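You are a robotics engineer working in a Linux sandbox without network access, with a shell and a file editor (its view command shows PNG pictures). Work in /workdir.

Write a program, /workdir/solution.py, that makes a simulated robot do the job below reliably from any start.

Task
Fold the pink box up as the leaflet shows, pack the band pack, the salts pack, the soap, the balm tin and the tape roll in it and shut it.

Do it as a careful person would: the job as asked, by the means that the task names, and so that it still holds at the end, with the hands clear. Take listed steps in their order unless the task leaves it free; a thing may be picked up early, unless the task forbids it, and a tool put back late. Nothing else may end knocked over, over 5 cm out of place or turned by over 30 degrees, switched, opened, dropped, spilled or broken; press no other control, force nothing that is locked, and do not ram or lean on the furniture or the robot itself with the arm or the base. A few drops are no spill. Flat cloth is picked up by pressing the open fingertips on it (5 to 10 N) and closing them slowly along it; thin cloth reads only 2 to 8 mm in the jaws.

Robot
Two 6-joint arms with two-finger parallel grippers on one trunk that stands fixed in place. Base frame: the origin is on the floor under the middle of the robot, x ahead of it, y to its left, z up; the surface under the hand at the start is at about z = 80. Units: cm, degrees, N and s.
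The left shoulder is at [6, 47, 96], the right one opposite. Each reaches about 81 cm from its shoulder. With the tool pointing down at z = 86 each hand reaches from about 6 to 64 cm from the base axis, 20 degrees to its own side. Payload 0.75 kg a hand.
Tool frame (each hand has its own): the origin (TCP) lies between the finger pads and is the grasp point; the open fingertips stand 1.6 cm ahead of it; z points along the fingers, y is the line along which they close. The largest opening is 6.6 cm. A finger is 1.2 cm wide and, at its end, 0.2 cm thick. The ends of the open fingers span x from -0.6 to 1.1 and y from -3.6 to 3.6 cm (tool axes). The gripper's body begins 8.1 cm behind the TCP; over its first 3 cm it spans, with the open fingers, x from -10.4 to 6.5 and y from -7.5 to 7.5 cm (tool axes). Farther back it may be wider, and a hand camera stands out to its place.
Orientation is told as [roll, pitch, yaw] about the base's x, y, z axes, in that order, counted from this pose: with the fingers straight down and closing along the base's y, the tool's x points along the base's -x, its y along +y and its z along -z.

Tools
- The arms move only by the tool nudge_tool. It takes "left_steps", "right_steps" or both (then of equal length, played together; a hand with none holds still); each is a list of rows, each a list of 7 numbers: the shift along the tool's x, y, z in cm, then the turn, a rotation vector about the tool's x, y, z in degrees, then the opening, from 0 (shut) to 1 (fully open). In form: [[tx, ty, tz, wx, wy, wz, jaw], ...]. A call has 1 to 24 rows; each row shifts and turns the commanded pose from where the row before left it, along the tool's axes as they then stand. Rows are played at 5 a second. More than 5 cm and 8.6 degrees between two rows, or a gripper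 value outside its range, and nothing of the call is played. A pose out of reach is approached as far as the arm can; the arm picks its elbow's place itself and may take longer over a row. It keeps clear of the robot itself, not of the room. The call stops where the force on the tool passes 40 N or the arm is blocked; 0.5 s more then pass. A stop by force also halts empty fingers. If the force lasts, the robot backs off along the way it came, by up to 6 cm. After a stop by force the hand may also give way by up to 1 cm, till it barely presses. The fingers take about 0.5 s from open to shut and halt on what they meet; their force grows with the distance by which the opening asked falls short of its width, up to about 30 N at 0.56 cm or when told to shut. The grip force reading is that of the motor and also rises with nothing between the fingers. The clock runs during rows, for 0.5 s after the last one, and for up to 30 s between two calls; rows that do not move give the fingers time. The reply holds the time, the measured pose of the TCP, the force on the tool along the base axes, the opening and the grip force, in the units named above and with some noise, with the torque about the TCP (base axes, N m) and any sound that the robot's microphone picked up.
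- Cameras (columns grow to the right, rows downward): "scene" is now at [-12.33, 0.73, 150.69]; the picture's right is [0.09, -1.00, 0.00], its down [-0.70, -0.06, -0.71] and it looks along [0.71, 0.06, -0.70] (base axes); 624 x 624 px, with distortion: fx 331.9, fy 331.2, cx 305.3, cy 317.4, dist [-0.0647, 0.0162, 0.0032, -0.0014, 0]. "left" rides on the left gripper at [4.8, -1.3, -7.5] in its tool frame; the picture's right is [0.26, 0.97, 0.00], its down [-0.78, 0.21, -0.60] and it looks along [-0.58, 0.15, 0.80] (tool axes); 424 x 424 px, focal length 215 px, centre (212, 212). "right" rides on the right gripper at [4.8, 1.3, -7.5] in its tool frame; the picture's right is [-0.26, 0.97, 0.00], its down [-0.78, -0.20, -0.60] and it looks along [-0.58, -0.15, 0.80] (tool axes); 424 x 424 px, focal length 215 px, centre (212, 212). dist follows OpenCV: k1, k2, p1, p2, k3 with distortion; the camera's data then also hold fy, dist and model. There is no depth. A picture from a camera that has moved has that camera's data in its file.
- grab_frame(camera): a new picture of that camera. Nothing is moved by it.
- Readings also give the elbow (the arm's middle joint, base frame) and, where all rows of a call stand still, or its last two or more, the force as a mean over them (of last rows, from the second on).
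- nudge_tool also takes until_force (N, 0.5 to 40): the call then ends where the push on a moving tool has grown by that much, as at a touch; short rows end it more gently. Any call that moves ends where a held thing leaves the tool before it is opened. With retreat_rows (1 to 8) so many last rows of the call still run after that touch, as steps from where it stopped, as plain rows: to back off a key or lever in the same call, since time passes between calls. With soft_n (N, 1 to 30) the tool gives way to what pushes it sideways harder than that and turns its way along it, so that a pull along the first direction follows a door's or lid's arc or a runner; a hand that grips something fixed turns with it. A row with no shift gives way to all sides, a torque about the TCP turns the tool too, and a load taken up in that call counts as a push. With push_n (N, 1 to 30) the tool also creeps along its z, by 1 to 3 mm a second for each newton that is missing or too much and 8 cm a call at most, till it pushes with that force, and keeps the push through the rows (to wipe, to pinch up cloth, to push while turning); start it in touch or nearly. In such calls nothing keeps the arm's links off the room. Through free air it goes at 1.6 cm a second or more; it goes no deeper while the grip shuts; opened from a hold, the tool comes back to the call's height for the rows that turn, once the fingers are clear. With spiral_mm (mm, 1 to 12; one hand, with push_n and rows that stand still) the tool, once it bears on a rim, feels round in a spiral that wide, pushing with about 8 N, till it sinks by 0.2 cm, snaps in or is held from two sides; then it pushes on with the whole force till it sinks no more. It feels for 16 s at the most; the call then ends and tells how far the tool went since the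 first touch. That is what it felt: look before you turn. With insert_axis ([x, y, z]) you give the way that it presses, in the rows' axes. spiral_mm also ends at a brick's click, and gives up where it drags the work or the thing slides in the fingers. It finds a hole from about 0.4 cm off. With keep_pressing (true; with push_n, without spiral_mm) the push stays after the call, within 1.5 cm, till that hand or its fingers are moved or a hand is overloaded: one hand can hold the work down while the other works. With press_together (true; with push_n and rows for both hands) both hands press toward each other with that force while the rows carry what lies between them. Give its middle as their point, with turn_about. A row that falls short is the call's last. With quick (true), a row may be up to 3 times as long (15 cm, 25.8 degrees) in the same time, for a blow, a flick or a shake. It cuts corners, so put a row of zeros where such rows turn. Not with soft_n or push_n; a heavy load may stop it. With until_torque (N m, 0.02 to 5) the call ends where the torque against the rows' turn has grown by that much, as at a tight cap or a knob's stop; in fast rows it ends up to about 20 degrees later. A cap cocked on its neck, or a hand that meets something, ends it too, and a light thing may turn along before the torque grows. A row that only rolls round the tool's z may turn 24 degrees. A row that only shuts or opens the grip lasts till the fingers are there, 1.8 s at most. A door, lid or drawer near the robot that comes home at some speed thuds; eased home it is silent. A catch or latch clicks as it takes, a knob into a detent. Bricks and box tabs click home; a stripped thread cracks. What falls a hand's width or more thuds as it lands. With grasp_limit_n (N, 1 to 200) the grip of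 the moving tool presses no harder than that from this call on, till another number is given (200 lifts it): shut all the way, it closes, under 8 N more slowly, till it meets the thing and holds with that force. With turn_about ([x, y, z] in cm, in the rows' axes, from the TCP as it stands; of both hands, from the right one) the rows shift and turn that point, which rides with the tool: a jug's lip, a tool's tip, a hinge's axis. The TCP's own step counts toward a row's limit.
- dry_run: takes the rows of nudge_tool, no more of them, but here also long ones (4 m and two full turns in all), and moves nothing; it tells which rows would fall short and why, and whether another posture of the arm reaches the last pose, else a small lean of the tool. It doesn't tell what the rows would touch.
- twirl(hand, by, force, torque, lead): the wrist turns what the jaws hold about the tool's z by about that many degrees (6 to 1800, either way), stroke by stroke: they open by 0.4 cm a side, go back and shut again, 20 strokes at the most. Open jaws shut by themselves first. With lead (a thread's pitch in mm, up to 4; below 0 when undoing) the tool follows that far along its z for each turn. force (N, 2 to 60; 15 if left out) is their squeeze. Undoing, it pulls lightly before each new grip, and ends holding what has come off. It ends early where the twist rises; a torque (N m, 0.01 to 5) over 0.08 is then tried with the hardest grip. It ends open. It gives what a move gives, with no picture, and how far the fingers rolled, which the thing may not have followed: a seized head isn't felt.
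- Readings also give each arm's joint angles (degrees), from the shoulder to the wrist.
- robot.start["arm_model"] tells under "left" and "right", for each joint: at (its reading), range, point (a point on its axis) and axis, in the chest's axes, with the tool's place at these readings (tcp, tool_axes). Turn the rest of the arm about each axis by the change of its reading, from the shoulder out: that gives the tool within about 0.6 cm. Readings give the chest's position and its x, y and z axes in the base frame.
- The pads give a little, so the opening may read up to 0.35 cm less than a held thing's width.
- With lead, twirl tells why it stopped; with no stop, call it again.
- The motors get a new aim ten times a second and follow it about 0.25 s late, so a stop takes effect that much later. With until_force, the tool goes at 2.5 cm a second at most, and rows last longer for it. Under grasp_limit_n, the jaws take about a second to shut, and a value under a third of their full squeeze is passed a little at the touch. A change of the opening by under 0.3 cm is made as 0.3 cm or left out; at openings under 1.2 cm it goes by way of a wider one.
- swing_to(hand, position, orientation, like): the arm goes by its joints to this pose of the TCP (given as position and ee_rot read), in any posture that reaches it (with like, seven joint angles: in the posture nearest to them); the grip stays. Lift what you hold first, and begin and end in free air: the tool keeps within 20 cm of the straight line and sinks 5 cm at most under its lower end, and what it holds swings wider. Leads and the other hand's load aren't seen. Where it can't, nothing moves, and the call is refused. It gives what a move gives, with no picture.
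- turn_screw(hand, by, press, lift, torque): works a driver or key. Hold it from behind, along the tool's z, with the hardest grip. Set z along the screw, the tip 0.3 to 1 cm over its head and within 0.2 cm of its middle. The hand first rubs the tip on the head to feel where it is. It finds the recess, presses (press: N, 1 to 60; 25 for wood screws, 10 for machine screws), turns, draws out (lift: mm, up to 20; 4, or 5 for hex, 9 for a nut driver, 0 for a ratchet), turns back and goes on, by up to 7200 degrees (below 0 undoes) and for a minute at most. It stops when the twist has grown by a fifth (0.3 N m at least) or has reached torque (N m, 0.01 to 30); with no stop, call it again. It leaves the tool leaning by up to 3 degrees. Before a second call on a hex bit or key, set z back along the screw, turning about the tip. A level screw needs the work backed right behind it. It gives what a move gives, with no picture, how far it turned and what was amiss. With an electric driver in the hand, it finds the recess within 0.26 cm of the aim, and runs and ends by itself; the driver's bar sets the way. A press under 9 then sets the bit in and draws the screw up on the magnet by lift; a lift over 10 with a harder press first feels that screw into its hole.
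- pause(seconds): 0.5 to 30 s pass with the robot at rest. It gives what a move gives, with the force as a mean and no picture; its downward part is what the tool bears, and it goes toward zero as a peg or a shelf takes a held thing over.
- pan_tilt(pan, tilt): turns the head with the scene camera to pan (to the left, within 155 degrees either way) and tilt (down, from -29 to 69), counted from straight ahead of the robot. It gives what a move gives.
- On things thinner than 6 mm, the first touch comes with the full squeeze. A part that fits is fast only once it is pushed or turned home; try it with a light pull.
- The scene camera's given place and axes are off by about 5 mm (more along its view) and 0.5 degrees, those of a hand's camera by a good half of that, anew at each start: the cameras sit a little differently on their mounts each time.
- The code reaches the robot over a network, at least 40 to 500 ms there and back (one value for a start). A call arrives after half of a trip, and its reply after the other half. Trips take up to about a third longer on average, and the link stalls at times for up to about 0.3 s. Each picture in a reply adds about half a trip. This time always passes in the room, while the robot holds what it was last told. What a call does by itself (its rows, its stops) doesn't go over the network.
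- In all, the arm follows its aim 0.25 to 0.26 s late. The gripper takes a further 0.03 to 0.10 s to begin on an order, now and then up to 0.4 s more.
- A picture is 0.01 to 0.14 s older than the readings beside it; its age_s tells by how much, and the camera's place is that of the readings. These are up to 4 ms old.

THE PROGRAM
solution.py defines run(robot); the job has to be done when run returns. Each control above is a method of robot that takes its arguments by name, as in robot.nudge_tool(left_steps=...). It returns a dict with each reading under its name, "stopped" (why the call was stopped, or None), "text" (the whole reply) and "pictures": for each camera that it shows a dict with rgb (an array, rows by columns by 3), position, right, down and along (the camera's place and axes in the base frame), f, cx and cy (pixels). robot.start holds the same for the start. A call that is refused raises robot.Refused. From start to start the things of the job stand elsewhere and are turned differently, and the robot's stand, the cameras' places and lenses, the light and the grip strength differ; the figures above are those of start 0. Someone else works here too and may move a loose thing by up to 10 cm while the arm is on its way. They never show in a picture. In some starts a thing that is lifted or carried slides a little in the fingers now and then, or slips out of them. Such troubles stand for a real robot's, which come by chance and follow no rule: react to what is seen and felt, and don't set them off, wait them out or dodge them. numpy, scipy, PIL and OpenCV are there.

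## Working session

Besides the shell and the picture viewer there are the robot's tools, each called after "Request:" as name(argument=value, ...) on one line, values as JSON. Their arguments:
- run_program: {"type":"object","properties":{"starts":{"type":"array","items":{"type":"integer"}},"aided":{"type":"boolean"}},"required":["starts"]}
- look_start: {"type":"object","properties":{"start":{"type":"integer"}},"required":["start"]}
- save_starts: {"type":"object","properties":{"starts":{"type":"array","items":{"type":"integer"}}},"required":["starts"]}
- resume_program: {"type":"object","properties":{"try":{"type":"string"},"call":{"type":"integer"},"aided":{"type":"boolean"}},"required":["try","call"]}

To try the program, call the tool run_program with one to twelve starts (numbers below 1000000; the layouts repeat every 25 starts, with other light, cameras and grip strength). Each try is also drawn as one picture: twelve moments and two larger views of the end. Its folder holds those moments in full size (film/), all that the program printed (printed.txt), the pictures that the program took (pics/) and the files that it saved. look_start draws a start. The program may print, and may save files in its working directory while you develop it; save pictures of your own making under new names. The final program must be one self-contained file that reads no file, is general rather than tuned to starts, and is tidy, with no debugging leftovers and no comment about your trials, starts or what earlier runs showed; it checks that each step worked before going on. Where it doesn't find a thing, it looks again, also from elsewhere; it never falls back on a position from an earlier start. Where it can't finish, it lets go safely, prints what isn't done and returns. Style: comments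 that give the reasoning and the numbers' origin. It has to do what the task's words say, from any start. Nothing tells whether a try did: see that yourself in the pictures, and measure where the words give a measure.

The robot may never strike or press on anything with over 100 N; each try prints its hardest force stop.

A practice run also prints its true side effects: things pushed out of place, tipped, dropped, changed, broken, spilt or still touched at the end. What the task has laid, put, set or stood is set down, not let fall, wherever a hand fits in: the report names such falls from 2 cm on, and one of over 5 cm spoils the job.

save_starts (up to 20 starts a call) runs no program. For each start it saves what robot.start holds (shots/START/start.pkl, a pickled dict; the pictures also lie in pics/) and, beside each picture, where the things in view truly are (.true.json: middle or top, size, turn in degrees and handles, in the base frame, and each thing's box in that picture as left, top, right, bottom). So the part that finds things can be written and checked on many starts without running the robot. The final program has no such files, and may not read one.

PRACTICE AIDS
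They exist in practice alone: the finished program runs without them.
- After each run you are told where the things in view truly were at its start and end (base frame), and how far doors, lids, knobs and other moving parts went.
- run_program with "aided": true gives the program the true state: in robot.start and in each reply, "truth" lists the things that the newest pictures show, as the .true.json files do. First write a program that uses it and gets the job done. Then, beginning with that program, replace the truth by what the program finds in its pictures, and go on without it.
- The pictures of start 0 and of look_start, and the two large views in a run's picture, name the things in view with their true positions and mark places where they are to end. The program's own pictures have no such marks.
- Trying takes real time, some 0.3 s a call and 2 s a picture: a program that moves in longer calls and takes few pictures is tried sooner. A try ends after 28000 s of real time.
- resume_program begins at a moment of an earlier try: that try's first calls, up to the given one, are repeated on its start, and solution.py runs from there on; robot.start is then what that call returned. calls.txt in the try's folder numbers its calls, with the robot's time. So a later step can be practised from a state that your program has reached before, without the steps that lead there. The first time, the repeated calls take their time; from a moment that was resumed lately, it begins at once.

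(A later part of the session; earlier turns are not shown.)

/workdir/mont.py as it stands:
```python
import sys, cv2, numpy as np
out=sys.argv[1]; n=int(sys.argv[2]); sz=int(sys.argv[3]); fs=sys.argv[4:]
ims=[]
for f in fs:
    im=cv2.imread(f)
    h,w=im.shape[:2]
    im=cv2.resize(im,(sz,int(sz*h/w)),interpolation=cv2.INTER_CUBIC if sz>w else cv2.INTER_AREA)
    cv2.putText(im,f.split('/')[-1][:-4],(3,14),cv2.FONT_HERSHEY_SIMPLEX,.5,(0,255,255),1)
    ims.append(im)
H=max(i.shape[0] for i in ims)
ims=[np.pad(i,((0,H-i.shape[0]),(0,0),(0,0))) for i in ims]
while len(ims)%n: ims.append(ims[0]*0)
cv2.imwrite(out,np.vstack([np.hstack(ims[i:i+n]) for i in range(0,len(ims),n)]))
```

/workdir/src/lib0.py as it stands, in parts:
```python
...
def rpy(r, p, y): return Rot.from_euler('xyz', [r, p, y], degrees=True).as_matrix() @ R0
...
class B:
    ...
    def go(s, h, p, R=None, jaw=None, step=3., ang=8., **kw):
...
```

View /workdir/v/a.png

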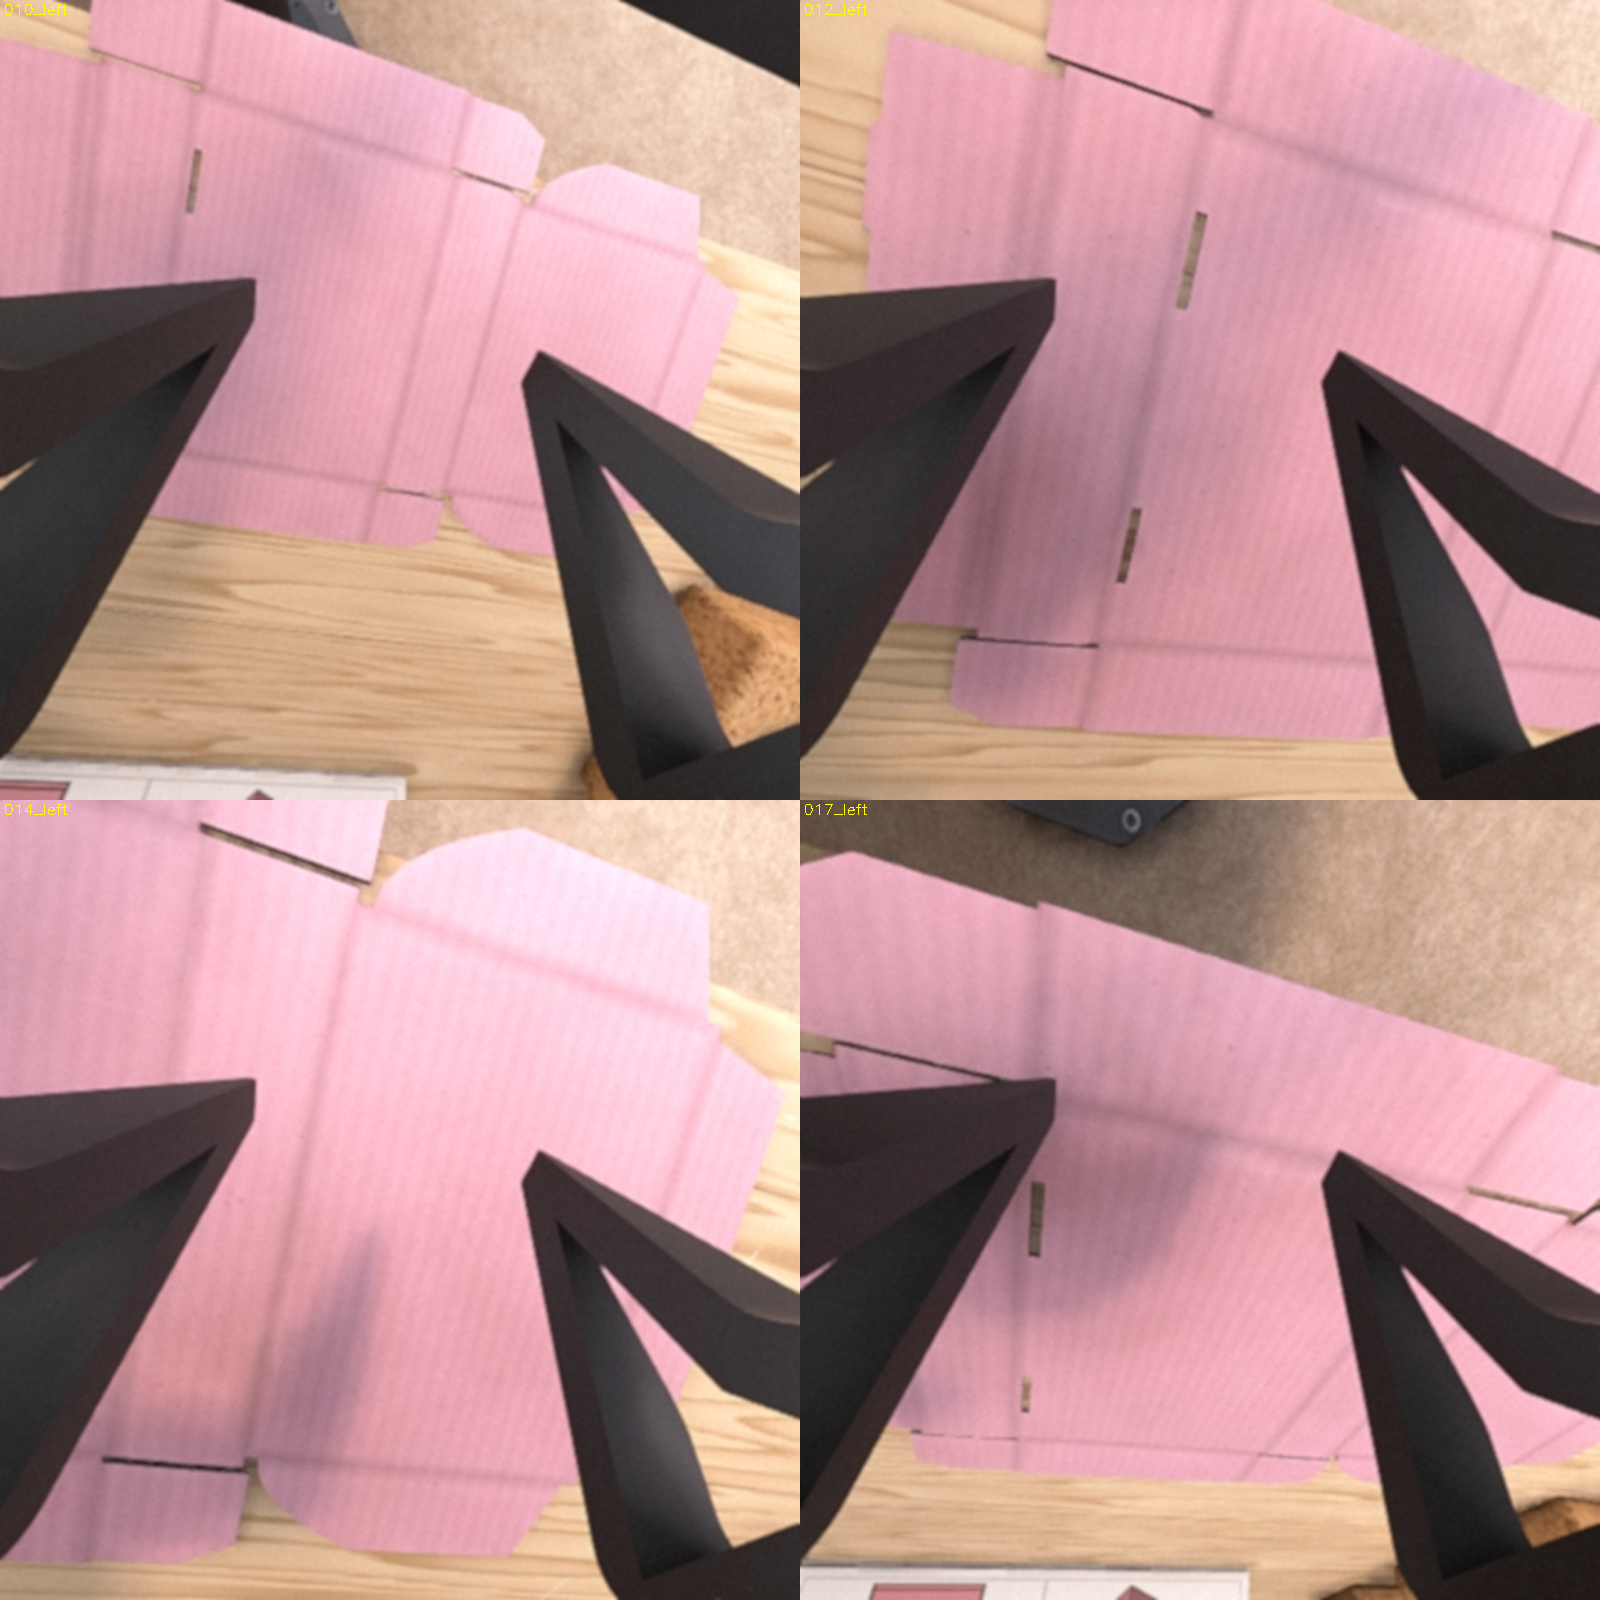

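View /workdir/v/b.png

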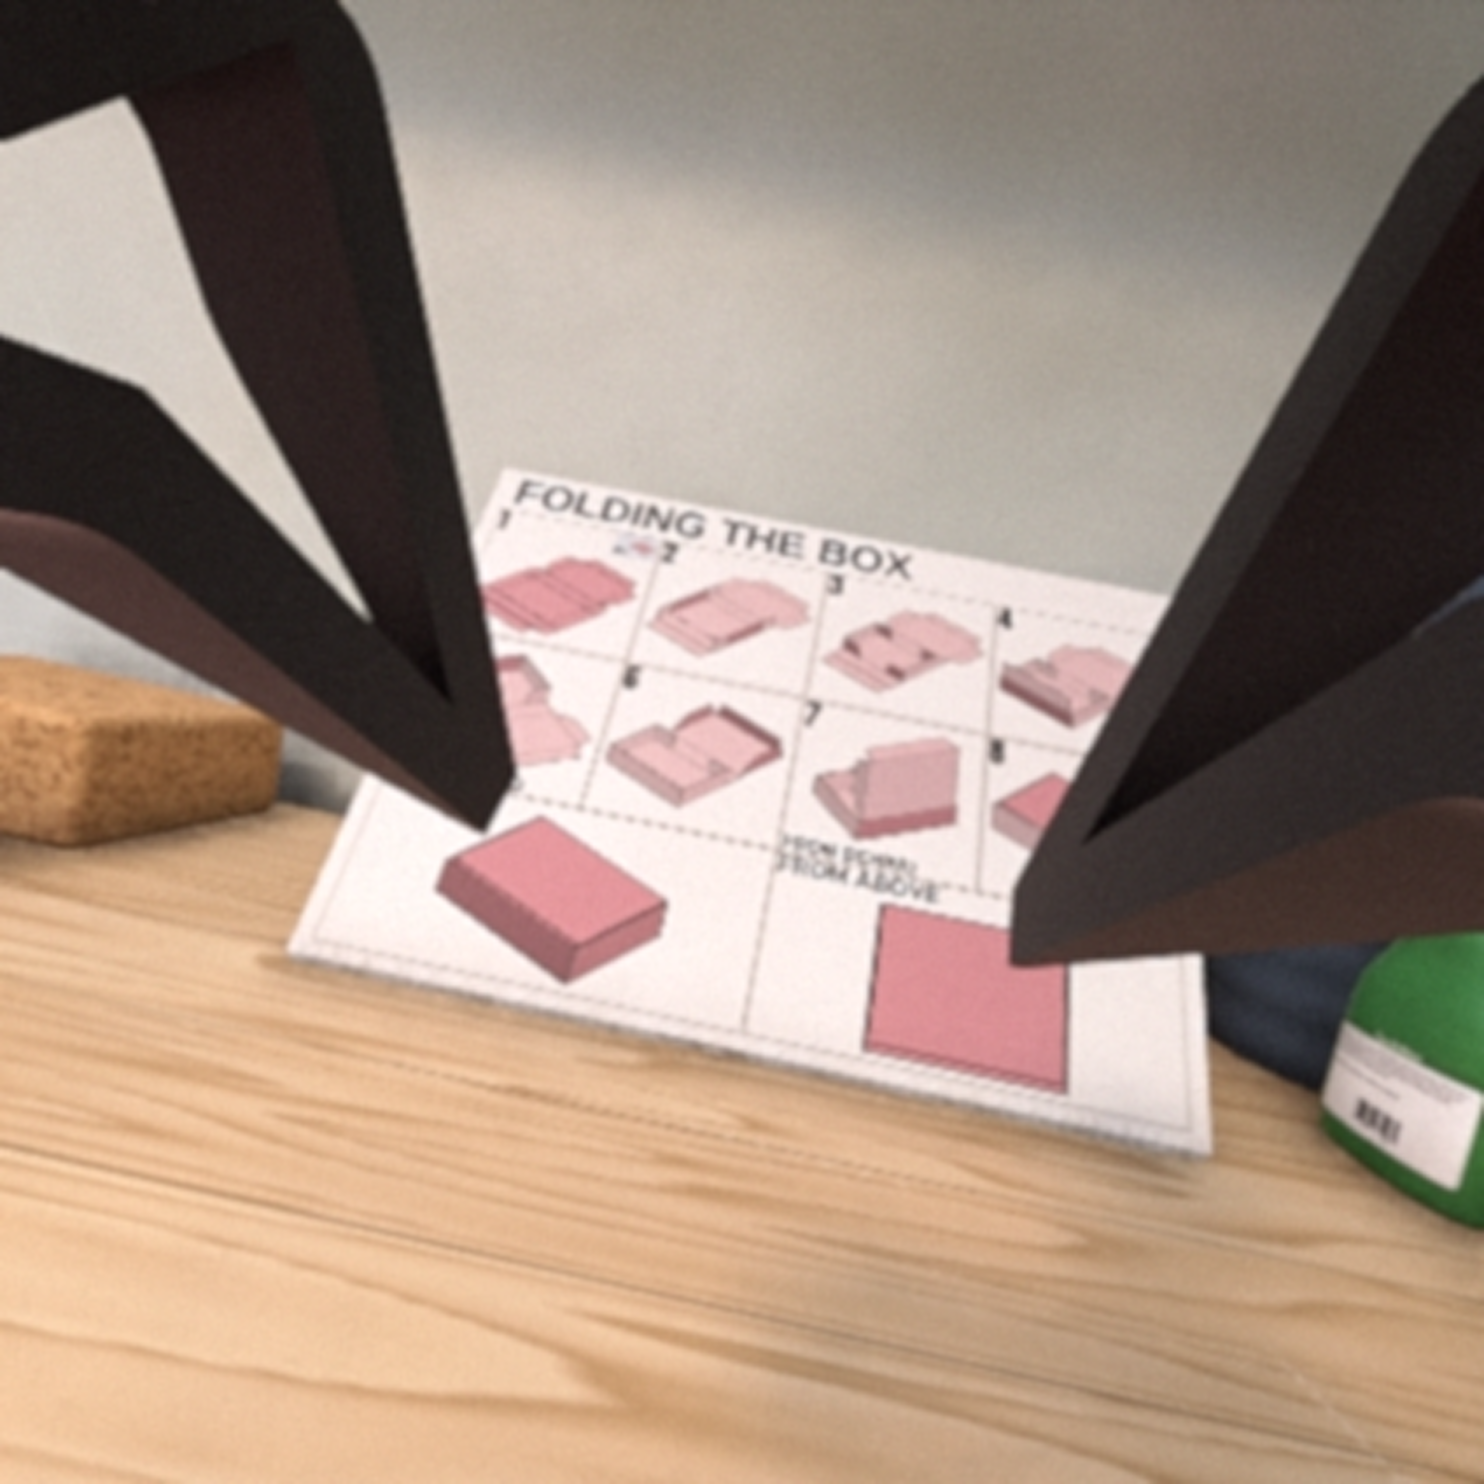

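```bash
cd /workdir; cat > geo.py <<'EOF'
import json,numpy as np,collections
np.set_printoptions(precision=2,suppress=True)
acc=collections.defaultdict(list)
for i in range(25):
    t={}
    for c in ('scene','left','right'):
        t.update({d['name']:d for d in json.load(open(f'shots/{i}/pics/000_{c}.true.json'))['things']})
    c=np.array(t['pink box']['centre'][:2])
    v=c-np.array(t['pink box inner wall']['handles'][0][:2]) if 'pink box inner wall' in t else None
    if v is None: continue
    a=np.arctan2(v[1],v[0])-np.pi/2
    R=np.array([[np.cos(a),np.sin(a)],[-np.sin(a),np.cos(a)]])
    for n,d in t.items():
        if n.startswith('pink box '):
            for k in ('centre','pivot','top'):
                if k in d: acc[n,k].append(R@(np.array(d[k][:2])-c))
            if 'handles' in d: acc[n,'h'].append(R@(np.array(d['handles'][0][:2])-c))
for k in sorted(acc): print(k,len(acc[k]),np.mean(acc[k],0),np.std(acc[k],0))
# leaflet corners
import cv2
j=json.load(open('runs/003_start2/pics/007_left.json'))
for u,v in [(290,950),(1210,1152)]:
    u=423-u/3.5; v=423-v/3.5
    d=np.array(j['along'])+np.array(j['right'])*(u-212)/215+np.array(j['down'])*(v-212)/215
    p=np.array(j['position']); print(p+d*(80-p[2])/d[2])
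EOF
python3 geo.py
```

```text
('pink box back wall', 'centre') 8 [-0.02 10.61] [0.05 0.04]
('pink box back wall', 'pivot') 8 [-0.03  8.15] [0.06 0.05]
('pink box front wall', 'centre') 14 [  0.01 -10.64] [0.04 0.05]
('pink box front wall', 'pivot') 14 [ 0.   -8.18] [0.03 0.04]
('pink box inner wall', 'centre') 18 [  0.   -16.14] [0.03 0.03]
('pink box inner wall', 'h') 18 [ -0.   -17.78] [0.   0.03]
('pink box inner wall', 'pivot') 18 [  0.01 -13.73] [0.04 0.04]
('pink box inside', 'top') 18 [-0.02  0.17] [0.04 0.05]
('pink box left back ear', 'centre') 9 [-13.59  10.54] [0.05 0.06]
('pink box left back ear', 'h') 9 [-12.63  12.65] [0.08 0.04]
('pink box left back ear', 'pivot') 9 [-13.69   7.79] [0.05 0.05]
('pink box left front ear', 'centre') 18 [-13.61 -10.77] [0.04 0.05]
('pink box left front ear', 'h') 18 [-12.62 -13.05] [0.03 0.05]
('pink box left front ear', 'pivot') 18 [-13.67  -7.85] [0.03 0.05]
('pink box left lid wing', 'centre') 1 [-12.69  20.89] [0. 0.]
('pink box left lid wing', 'h') 1 [-14.13  22.11] [0. 0.]
('pink box left lid wing', 'pivot') 1 [-10.81  20.62] [0. 0.]
('pink box left side', 'centre') 15 [-13.63  -0.02] [0.03 0.04]
('pink box left side', 'pivot') 15 [-11.16  -0.  ] [0.04 0.05]
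('pink box lid', 'centre') 1 [-0.03 20.79] [0. 0.]
('pink box lid', 'pivot') 1 [-0.02 13.06] [0. 0.]
('pink box right front ear', 'centre') 4 [ 13.63 -10.72] [0.02 0.02]
('pink box right front ear', 'h') 4 [ 13.19 -13.02] [0.02 0.03]
('pink box right front ear', 'pivot') 4 [13.69 -7.83] [0.03 0.02]
('pink box right side', 'centre') 5 [13.59  0.05] [0.02 0.03]
('pink box right side', 'pivot') 5 [11.14  0.02] [0.02 0.04]
('pink box wall top', 'centre') 16 [ -0.   -13.41] [0.04 0.03]
('pink box wall top', 'pivot') 16 [  0.01 -13.07] [0.03 0.04]
[84.51 41.01 80.  ]
[82.76 -4.   80.  ]
```

```bash
cd /workdir; cat > src/e2.py <<'EOF'
def run(robot):
    b = B(robot)
    log=[]
    def shot(c):
        r=robot.grab_frame(camera=c); log.append((b.last, r))
    b.go('right', [35,-30,110], rpy(0,0,0))
    b.go('left', [35,30,110], rpy(0,0,0))
    for p in ([64,24,100],[68,30,99],[68,16,99],[68,30,93],[68,16,93]):
        b.go('left', p, rpy(0,-45,-8)); shot('left')
    b.go('left', [55,24,100], rpy(0,0,0))
    for p,e in (([45,14,90],[0,25,0]),([45,26,90],[0,25,0]),([45,38,90],[0,25,0]),([45,50,90],[0,25,0]),([56,46,90],[0,20,0]),([56,30,90],[0,20,0]),([56,14,90],[0,20,0]),([45,30,104],[0,15,0]),([48,26,95],[0,0,-60]),([48,26,95],[0,0,-120]),([48,26,95],[0,0,0]),([48,26,95],[0,0,60])):
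        b.go('left', p, rpy(*e)); shot('left')
    # look at the left gripper with the right camera
    b.go('left', [35,6,100], rpy(0,0,0))
    b.go('right', [35,-14,104], rpy(0,-60,90)); shot('right')
    b.go('left', [35,6,100], rpy(0,0,-90)); shot('right')
    b.go('left', [35,6,100], rpy(0,0,-90),jaw=0); b.go('left', [35,6,100]); shot('right'); shot('left')
    b.go('left', [35,6,100], rpy(0,0,-90),jaw=0.5); b.go('left', [35,6,100]); shot('right'); shot('left')
    pickle.dump(log,open('log.pkl','wb'))
EOF
cat src/lib0.py src/e2.py > solution.py
```

```text
(no output)
```

Request:
run_program(starts=[16], aided=true)

```text
start 16: the program ran to its end; ended at 55 s after 50 calls; force stops 0; side effects: none; picture: runs/004_start16/film.png
truly, at the start (base frame, cm): pink box middle [49.6, 24.3, 80.1], turned -3.0 degrees; band pack middle [48.5, -4.4, 81.5], turned -87.0 degrees; pink box inside top [49.6, 24.5, 80.3], turned -3.0 degrees; salts pack middle [41.1, -4.2, 81.6], turned -94.0 degrees; soap middle [33.8, -4.3, 81.3], turned -88.0 degrees; balm tin middle [45.0, -14.2, 81.3], turned -90.0 degrees; tape roll middle [36.5, -14.2, 81.6], turned -90.0 degrees; dark goods tray middle [41.0, -9.0, 80.5], turned -90.0 degrees; add key middle [58.1, -10.5, 85.9], slid to -0.0 (shut 0.0, open 0.2); start key middle [58.1, -14.5, 85.9], slid to -0.0 (shut 0.0, open 0.2); pink box left front ear middle [35.4, 14.3, 80.1], turned to -0.0 degrees (shut 90.0, open 0.0); pink box left side middle [36.0, 25.0, 80.1], turned to 0.0 degrees (shut 90.0, open 0.0); clear key middle [58.1, -18.5, 85.9], slid to -0.0 (shut 0.0, open 0.2); hold timer middle [57.5, -14.5, 82.9], turned -90.0 degrees; pink box left back ear middle [36.6, 35.6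, 80.1], turned to 0.0 degrees (shut 90.0, open 0.0); strap ring middle [54.7, -24.5, 80.2], turned 0.0 degrees
truly, at the end (base frame, cm): pink box middle [49.6, 24.3, 80.1], turned -3.0 degrees; band pack middle [48.5, -4.4, 81.5], turned -87.0 degrees; pink box inside top [49.6, 24.5, 80.3], turned -3.0 degrees; salts pack middle [41.1, -4.2, 81.6], turned -94.0 degrees; soap middle [33.8, -4.3, 81.3], turned -88.0 degrees; balm tin middle [45.0, -14.2, 81.3], turned -90.0 degrees; tape roll middle [36.5, -14.2, 81.6], turned -90.0 degrees; pink box left side middle [36.0, 25.0, 80.1], turned to 0.0 degrees (shut 90.0, open 0.0); pink box left front ear middle [35.4, 14.3, 80.1], turned to -0.0 degrees (shut 90.0, open 0.0); pink box left back ear middle [36.6, 35.6, 80.1], turned to 0.0 degrees (shut 90.0, open 0.0); dark goods tray middle [41.0, -9.0, 80.5], turned -90.0 degrees; pink box front wall middle [49.0, 13.7, 80.1], turned to -0.0 degrees (shut 90.0, open 0.0); pink box wall top middle [48.9, 10.9, 80.1], turned to -0.0 degrees (shut 90.0, open 0.0); pink box inner wall middle [48.7, 8.2, 80.1], turned to -0.0 degrees (shut 90.0, open 0.0); pink box back wall middle [50.1, 34.9, 80.1], turned to -0.0 degrees (shut 90.0, open 0.0); start key middle [58.1, -14.5, 85.9], slid to -0.0 (shut 0.0, open 0.2)
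truly, parts that move: add key slides from 0 (shut) to 2 (open) mm: -0 at the start, -0 to -0 on the way, -0 at the end; start key slides from 0 (shut) to 2 (open) mm: -0 at the start, -0 to -0 on the way, -0 at the end; pink box left front ear turns from 90 (shut) to 0 (open) degrees: -0 at the start, -0 to -0 on the way, -0 at the end; pink box left side turns from 90 (shut) to 0 (open) degrees: 0 at the start, 0 to 0 on the way, 0 at the end; clear key slides from 0 (shut) to 2 (open) mm: -0 at the start, -0 to -0 on the way, -0 at the end; pink box left back ear turns from 90 (shut) to 0 (open) degrees: 0 at the start, 0 to 0 on the way, 0 at the end; pink box front wall turns from 90 (shut) to 0 (open) degrees: -0 at the start, -0 to -0 on the way, -0 at the end; pink box wall top turns from 90 (shut) to 0 (open) degrees: -0 at the start, -0 to -0 on the way, -0 at the end
 25.  0.] meas [45.16 14.08 90.27] [-0.2 24.8 -0.1] F [-15.8, 10.3, -2.2] stop None pics [] t 17.4 1.17
left cmd [45. 26. 90.] [ 0. 25.  0.] meas [44.92 25.68 88.64] [ 0.3 27.1  0. ] F [13.5, -7.0, -1.8] stop None pics [] t 19.0 0.95
left cmd [45. 38. 90.] [ 0. 25.  0.] meas [44.96 37.55 88.83] [-0.4 27.2 -0.3] F [12.7, -2.6, -1.2] stop None pics [] t 20.6 0.99
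left cmd [45. 50. 90.] [ 0. 25.  0.] meas [44.79 49.56 88.68] [-1.2 27.1 -0.6] F [3.3, 0.6, -3.5] stop None pics [] t 22.3 0.98
left cmd [56. 46. 90.] [ 0. 20.  0.] meas [55.83 45.95 89.73] [-0.7 20.1 -0.1] F [-16.6, 0.4, -1.8] stop None pics [] t 23.9 1.07
left cmd [56. 30. 90.] [ 0. 20.  0.] meas [56.07 30.81 89.94] [-0.5 20.2 -0.1] F [-8.0, 2.8, 0.5] stop None pics [] t 26.0 1.19
left cmd [56. 14. 90.] [ 0. 20.  0.] meas [55.88 30.03 89.52] [-0.3 20.4  0.1] F [-4.8, 2.2, 0.2] stop None pics [] t 27.1 0.68
left cmd [ 45.  30. 104.] [ 0. 15.  0.] meas [ 45.22  45.8  102.6 ] [-1.  16.2 -0.5] F [11.2, -0.6, 1.0] stop None pics [] t 29.6 1.66
left cmd [48. 26. 95.] [  0.   0. -60.] meas [47.81 41.99 93.83] [ -1.5   0.4 -59.4] F [9.9, -0.9, 1.3] stop None pics [] t 32.1 1.5
left cmd [48. 26. 95.] [   0.    0. -120.] meas [47.81 41.88 93.7 ] [  -0.9   -1.3 -119.6] F [5.9, -1.1, -2.0] stop None pics [] t 34.6 1.53
left cmd [48. 26. 95.] [0. 0. 0.] meas [47.79 41.89 93.7 ] [-0.6  1.4 -0.4] F [5.0, -0.8, -2.2] stop None pics [] t 38.6 2.32
left cmd [48. 26. 95.] [ 0.  0. 60.] meas [47.79 41.9  93.7 ] [ 1.   1.2 59.7] F [6.2, -0.4, -2.1] stop None pics [] t 41.0 1.41
left cmd [ 35.   6. 100.] [0. 0. 0.] meas [34.77 22.18 98.84] [0.5 1.1 0.6] F [1.6, 0.5, -5.2] stop None pics [] t 43.7 1.45
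right cmd [ 35. -14. 104.] [  0. -60.  90.] meas [ 34.67 -14.16 104.25] [ -0.9 -60.2  90.8] F [-7.7, -1.5, -1.3] stop None pics [] t 47.2 2.09
left cmd [ 35.   6. 100.] [  0.   0. -90.] meas [34.78 21.98 99.15] [ -1.    0.4 -89.7] F [1.3, -0.8, -3.5] stop None pics [] t 50.4 1.67
left cmd [ 35.   6. 100.] [  0.   0. -90.] meas [34.78 21.98 99.15] [ -1.    0.4 -90. ] F [-0.6, 1.0, -4.4] stop None pics [] t 51.8 0.75
left cmd [ 35.   6. 100.] [  0.   0. -90.] meas [34.78 21.98 99.15] [ -1.    0.4 -90. ] F [-0.2, 0.2, -4.0] stop None pics [] t 52.6 0.49
left cmd [ 35.   6. 100.] [  0.   0. -90.] meas [34.78 21.98 99.15] [ -1.    0.4 -90. ] F [0.9, -0.1, -3.1] stop None pics [] t 54.1 0.66
left cmd [ 35.   6. 100.] [  0.   0. -90.] meas [34.78 21.98 99.15] [ -1.    0.4 -90. ] F [1.6, -1.2, -3.1] stop None pics [] t 54.9 0.53
```

```bash
cd /workdir; ls runs/004_start16 runs/004_start16/pics | tr '\n' ' '; python3 -c "
import pickle
L=pickle.load(open('runs/004_start16/log.pkl','rb'))
for i in (9,10,11):
    print(L[i][0]['text']);print()
print(L[0][0].keys())
"; head -12 runs/004_start16/printed.txt | cut -c1-200
python3 -c "
import pickle,cv2,numpy as np
L=pickle.load(open('runs/004_start16/log.pkl','rb'))
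ims=[cv2.resize(cv2.rotate(L[i][1]['pictures']['left']['rgb'][...,::-1],cv2.ROTATE_180),None,fx=1.9,fy=1.9,interpolation=cv2.INTER_CUBIC) for i in (1,2,3,4)]
cv2.imwrite('v/a.png',np.vstack([np.hstack(ims[:2]),np.hstack(ims[2:])]))
"
```

```text
runs/004_start16: calls.txt film film.png log.pkl pics printed.txt solution.py  runs/004_start16/pics: 000_left.json 000_left.png 000_right.json 000_right.png 000_scene.json 000_scene.png 005_left.json 005_left.png 007_left.json 007_left.png 009_left.json 009_left.png 012_left.json 012_left.png 014_left.json 014_left.png 018_left.json 018_left.png 020_left.json 020_left.png 022_left.json 022_left.png 024_left.json 024_left.png 027_left.json 027_left.png 029_left.json 029_left.png 031_left.json 031_left.png 034_left.json 034_left.png 036_left.json 036_left.png 038_left.json 038_left.png 041_left.json 041_left.png 044_left.json 044_left.png 048_right.json 048_right.png 050_right.json 050_right.png 054_right.json 054_right.png 055_left.json 055_left.png 058_right.json 058_right.png 059_left.json 059_left.png time_s: 23.9
left_position: [55.83, 45.95, 89.73]
left_ee_rot: [-0.7, 20.1, -0.1]
left_force: [-16.6, 0.4, -1.8]
left_ft_torque: [0.03, -0.21, -0.01]
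left_grip_width: 6.61
left_finger_force: 0.2
left_joint angles: [0.8, 50.0, 0.0, 44.3, 1.0, 105.9, 0.9]
left_elbow: [32.79, 46.59, 110.69]
right_position: [35.3, -29.84, 109.5]
right_ee_rot: [0.2, 0.3, -0.1]
right_force: [7.0, 4.5, 1.5]
right_ft_torque: [0.14, -0.28, -0.02]
right_grip_width: 6.61
right_finger_force: 0.0
right_joint angles: [30.2, -3.3, 0.0, 87.2, 0.4, 96.3, 30.2]
right_elbow: [9.61, -44.9, 126.3]
left joints allow a turn about the tool's z of: [170.0, -170.0]
chest position: [0.0, -0.01, 95.99]
chest axes: [[1.0, 0.0, 0.0], [0.0, 1.0, 0.0], [0.0, 0.0, 1.0]]
head pan, tilt: [5.7, 45.9]

time_s: 26.0
left_position: [56.07, 30.81, 89.94]
left_ee_rot: [-0.5, 20.2, -0.1]
left_force: [-8.0, 2.8, 0.5]
left_ft_torque: [0.02, -0.27, 0.05]
left_grip_width: 6.61
left_finger_force: 0.1
left_joint angles: [15.7, 64.7, 0.0, 15.1, 6.7, 119.4, 17.9]
left_elbow: [34.6, 39.0, 103.41]
left hand out of reach, approached as far as the arm can: row 6 (row 6: the arm is stretched; short by 0.8 cm and 0.0 degrees)
right_position: [35.3, -29.84, 109.5]
right_ee_rot: [0.2, 0.3, -0.1]
right_force: [6.9, 4.8, 2.2]
right_ft_torque: [0.1, -0.3, -0.02]
right_grip_width: 6.61
right_finger_force: 0.1
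right_joint angles: [30.2, -3.3, 0.0, 87.2, 0.4, 96.3, 30.2]
right_elbow: [9.61, -44.9, 126.3]
left joints allow a turn about the tool's z of: [190.0, -150.0]
chest position: [0.0, -0.01, 95.99]
chest axes: [[1.0, 0.0, 0.0], [0.0, 1.0, 0.0], [0.0, 0.0, 1.0]]
head pan, tilt: [5.7, 45.9]

time_s: 27.1
left_position: [55.88, 30.03, 89.52]
left_ee_rot: [-0.3, 20.4, 0.1]
left_force: [-4.8, 2.2, 0.2]
left_ft_torque: [0.03, -0.14, 0.04]
left_grip_width: 6.61
left_finger_force: 0.1
left_joint angles: [16.5, 65.0, 0.0, 15.5, 6.9, 118.9, 18.9]
left_elbow: [34.51, 38.61, 103.3]
left hand out of reach, approached as far as the arm can: row 1 (row 1: the arm is stretched; short by 1.8 cm and 0.0 degrees)
right_position: [35.3, -29.84, 109.5]
right_ee_rot: [0.2, 0.3, -0.1]
right_force: [8.0, 4.1, 2.6]
right_ft_torque: [0.09, -0.32, -0.05]
right_grip_width: 6.61
right_finger_force: 0.2
right_joint angles: [30.2, -3.3, 0.0, 87.2, 0.4, 96.3, 30.2]
right_elbow: [9.61, -44.9, 126.3]
left joints allow a turn about the tool's z of: [190.0, -150.0]
chest position: [0.0, -0.01, 95.99]
chest axes: [[1.0, 0.0, 0.0], [0.0, 1.0, 0.0], [0.0, 0.0, 1.0]]
head pan, tilt: [5.7, 45.9]

dict_keys(['stopped', 'text', 'time_s', 'left_position', 'left_ee_rot', 'left_force', 'left_ft_torque', 'left_grip_width', 'left_finger_force', 'left_joint angles', 'left_elbow', 'right_position', 'right_ee_rot', 'right_force', 'right_ft_torque', 'right_grip_width', 'right_finger_force', 'right_joint angles', 'right_elbow', "left joints allow a turn about the tool's z of", 'chest position', 'chest axes', 'head pan, tilt', 'truth', 'pictures'])
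right cmd [ 35. -30. 110.] [0. 0. 0.] meas [ 35.34 -29.71 109.48] [ 0.2  0.2 -0.1] F [7.7, 5.6, 2.7] stop None pics [] t 2.0 1.34
left cmd [ 35.  30. 110.] [0. 0. 0.] meas [ 35.12  29.74 109.46] [ 0.3  1.2 -0. ] F [8.2, -4.9, 5.2] stop None pics [] t 3.5 0.91
left cmd [ 64.  24. 100.] [ -0. -45.  -8.] meas [ 63.54  24.   100.03] [ -0.6 -43.8  -7.6] F [-10.3, 3.7, -0.4] stop None pics [] t 6.3 1.86
left cmd [68. 30. 99.] [ -0. -45.  -8.] meas [67.63 29.89 98.8 ] [ -0.8 -44.3  -7.5] F [-11.2, 2.9, -1.1] stop None pics [] t 7.7 0.86
left cmd [68. 16. 99.] [ -0. -45.  -8.] meas [68.01 16.15 98.99] [ -0.9 -44.6  -7.5] F [-15.3, 9.8, -2.5] stop None pics [] t 9.6 1.02
left cmd [68. 30. 93.] [ -0. -45.  -8.] meas [67.89 29.75 90.55] [ -0.4 -42.6  -7.8] F [14.2, -5.3, -2.6] stop None pics [] t 11.6 1.23
left cmd [68. 16. 93.] [ -0. -45.  -8.] meas [67.98 16.05 92.89] [ -0.9 -44.6  -7.5] F [-14.6, 8.5, -1.1] stop None pics [] t 13.5 1.16
left cmd [ 55.  24. 100.] [0. 0. 0.] meas [55.26 23.77 98.27] [ 0.6  1.3 -0.4] F [-2.7, 0.9, -5.3] stop None pics [] t 15.5 1.26
left cmd [45. 14. 90.] [ 0. 25.  0.] meas [45.16 14.08 90.27] [-0.2 24.8 -0.1] F [-15.8, 10.3, -2.2] stop None pics [] t 17.4 1.17
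left cmd [45. 26. 90.] [ 0. 25.  0.] meas [44.92 25.68 88.64] [ 0.3 27.1  0. ] F [13.5, -7.0, -1.8] stop None pics [] t 19.0 0.95
left cmd [45. 38. 90.] [ 0. 25.  0.] meas [44.96 37.55 88.83] [-0.4 27.2 -0.3] F [12.7, -2.6, -1.2] stop None pics [] t 20.6 0.99
left cmd [45. 50. 90.] [ 0. 25.  0.] meas [44.79 49.56 88.68] [-1.2 27.1 -0.6] F [3.3, 0.6, -3.5] stop None pics [] t 22.3 0.98
```

View /workdir/v/a.png

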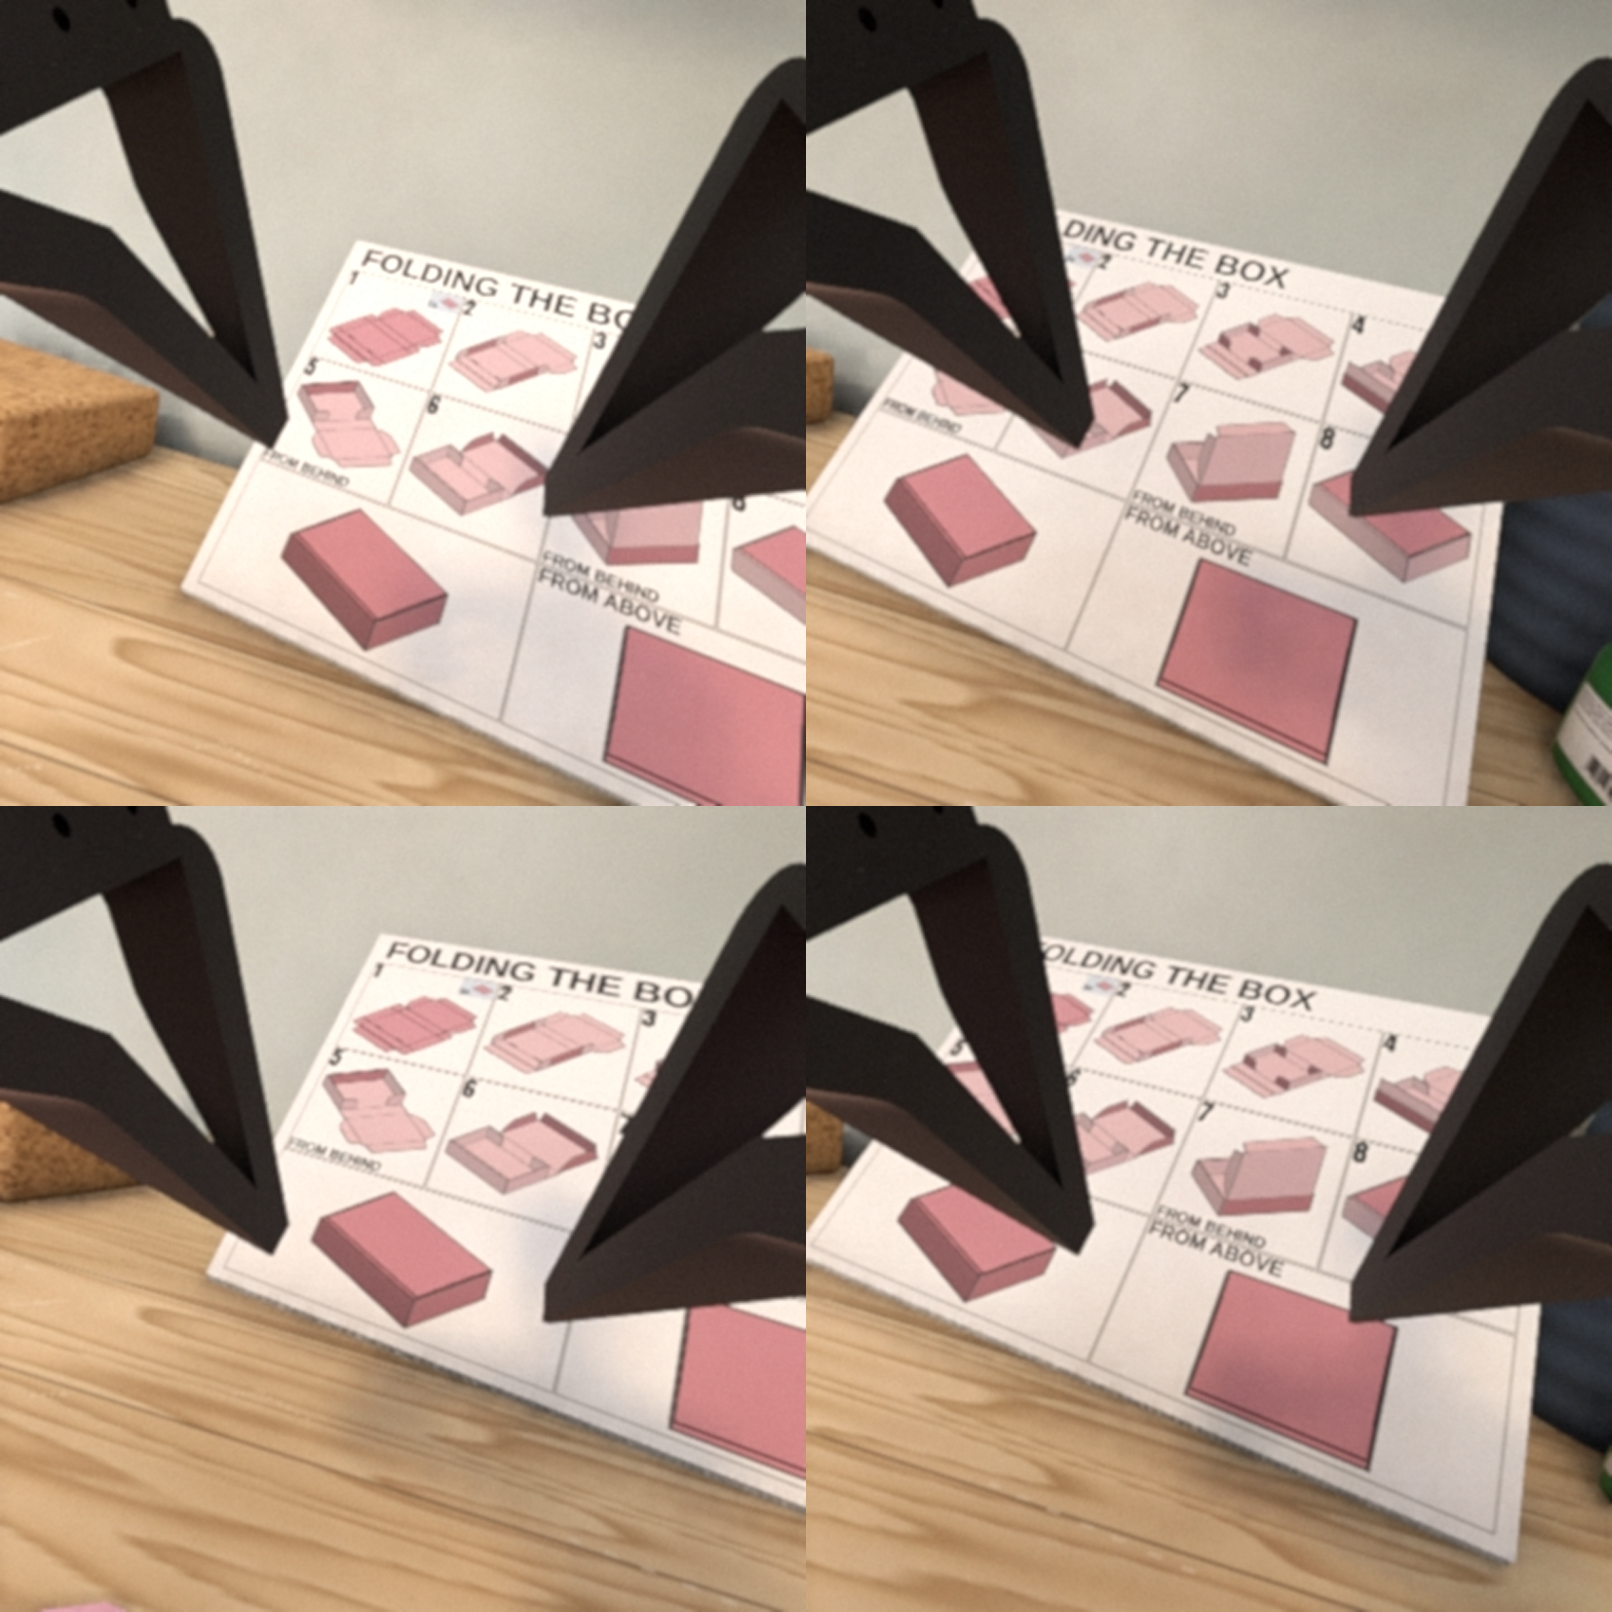

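```bash
cd /workdir; P=runs/004_start16/pics; python3 mont.py v/a.png 3 520 $P/048_right.png $P/050_right.png $P/054_right.png $P/058_right.png $P/055_left.png $P/059_left.png $P/018_left.png $P/020_left.png $P/022_left.png $P/036_left.png $P/038_left.png $P/044_left.png
```

```text
(no output)
```

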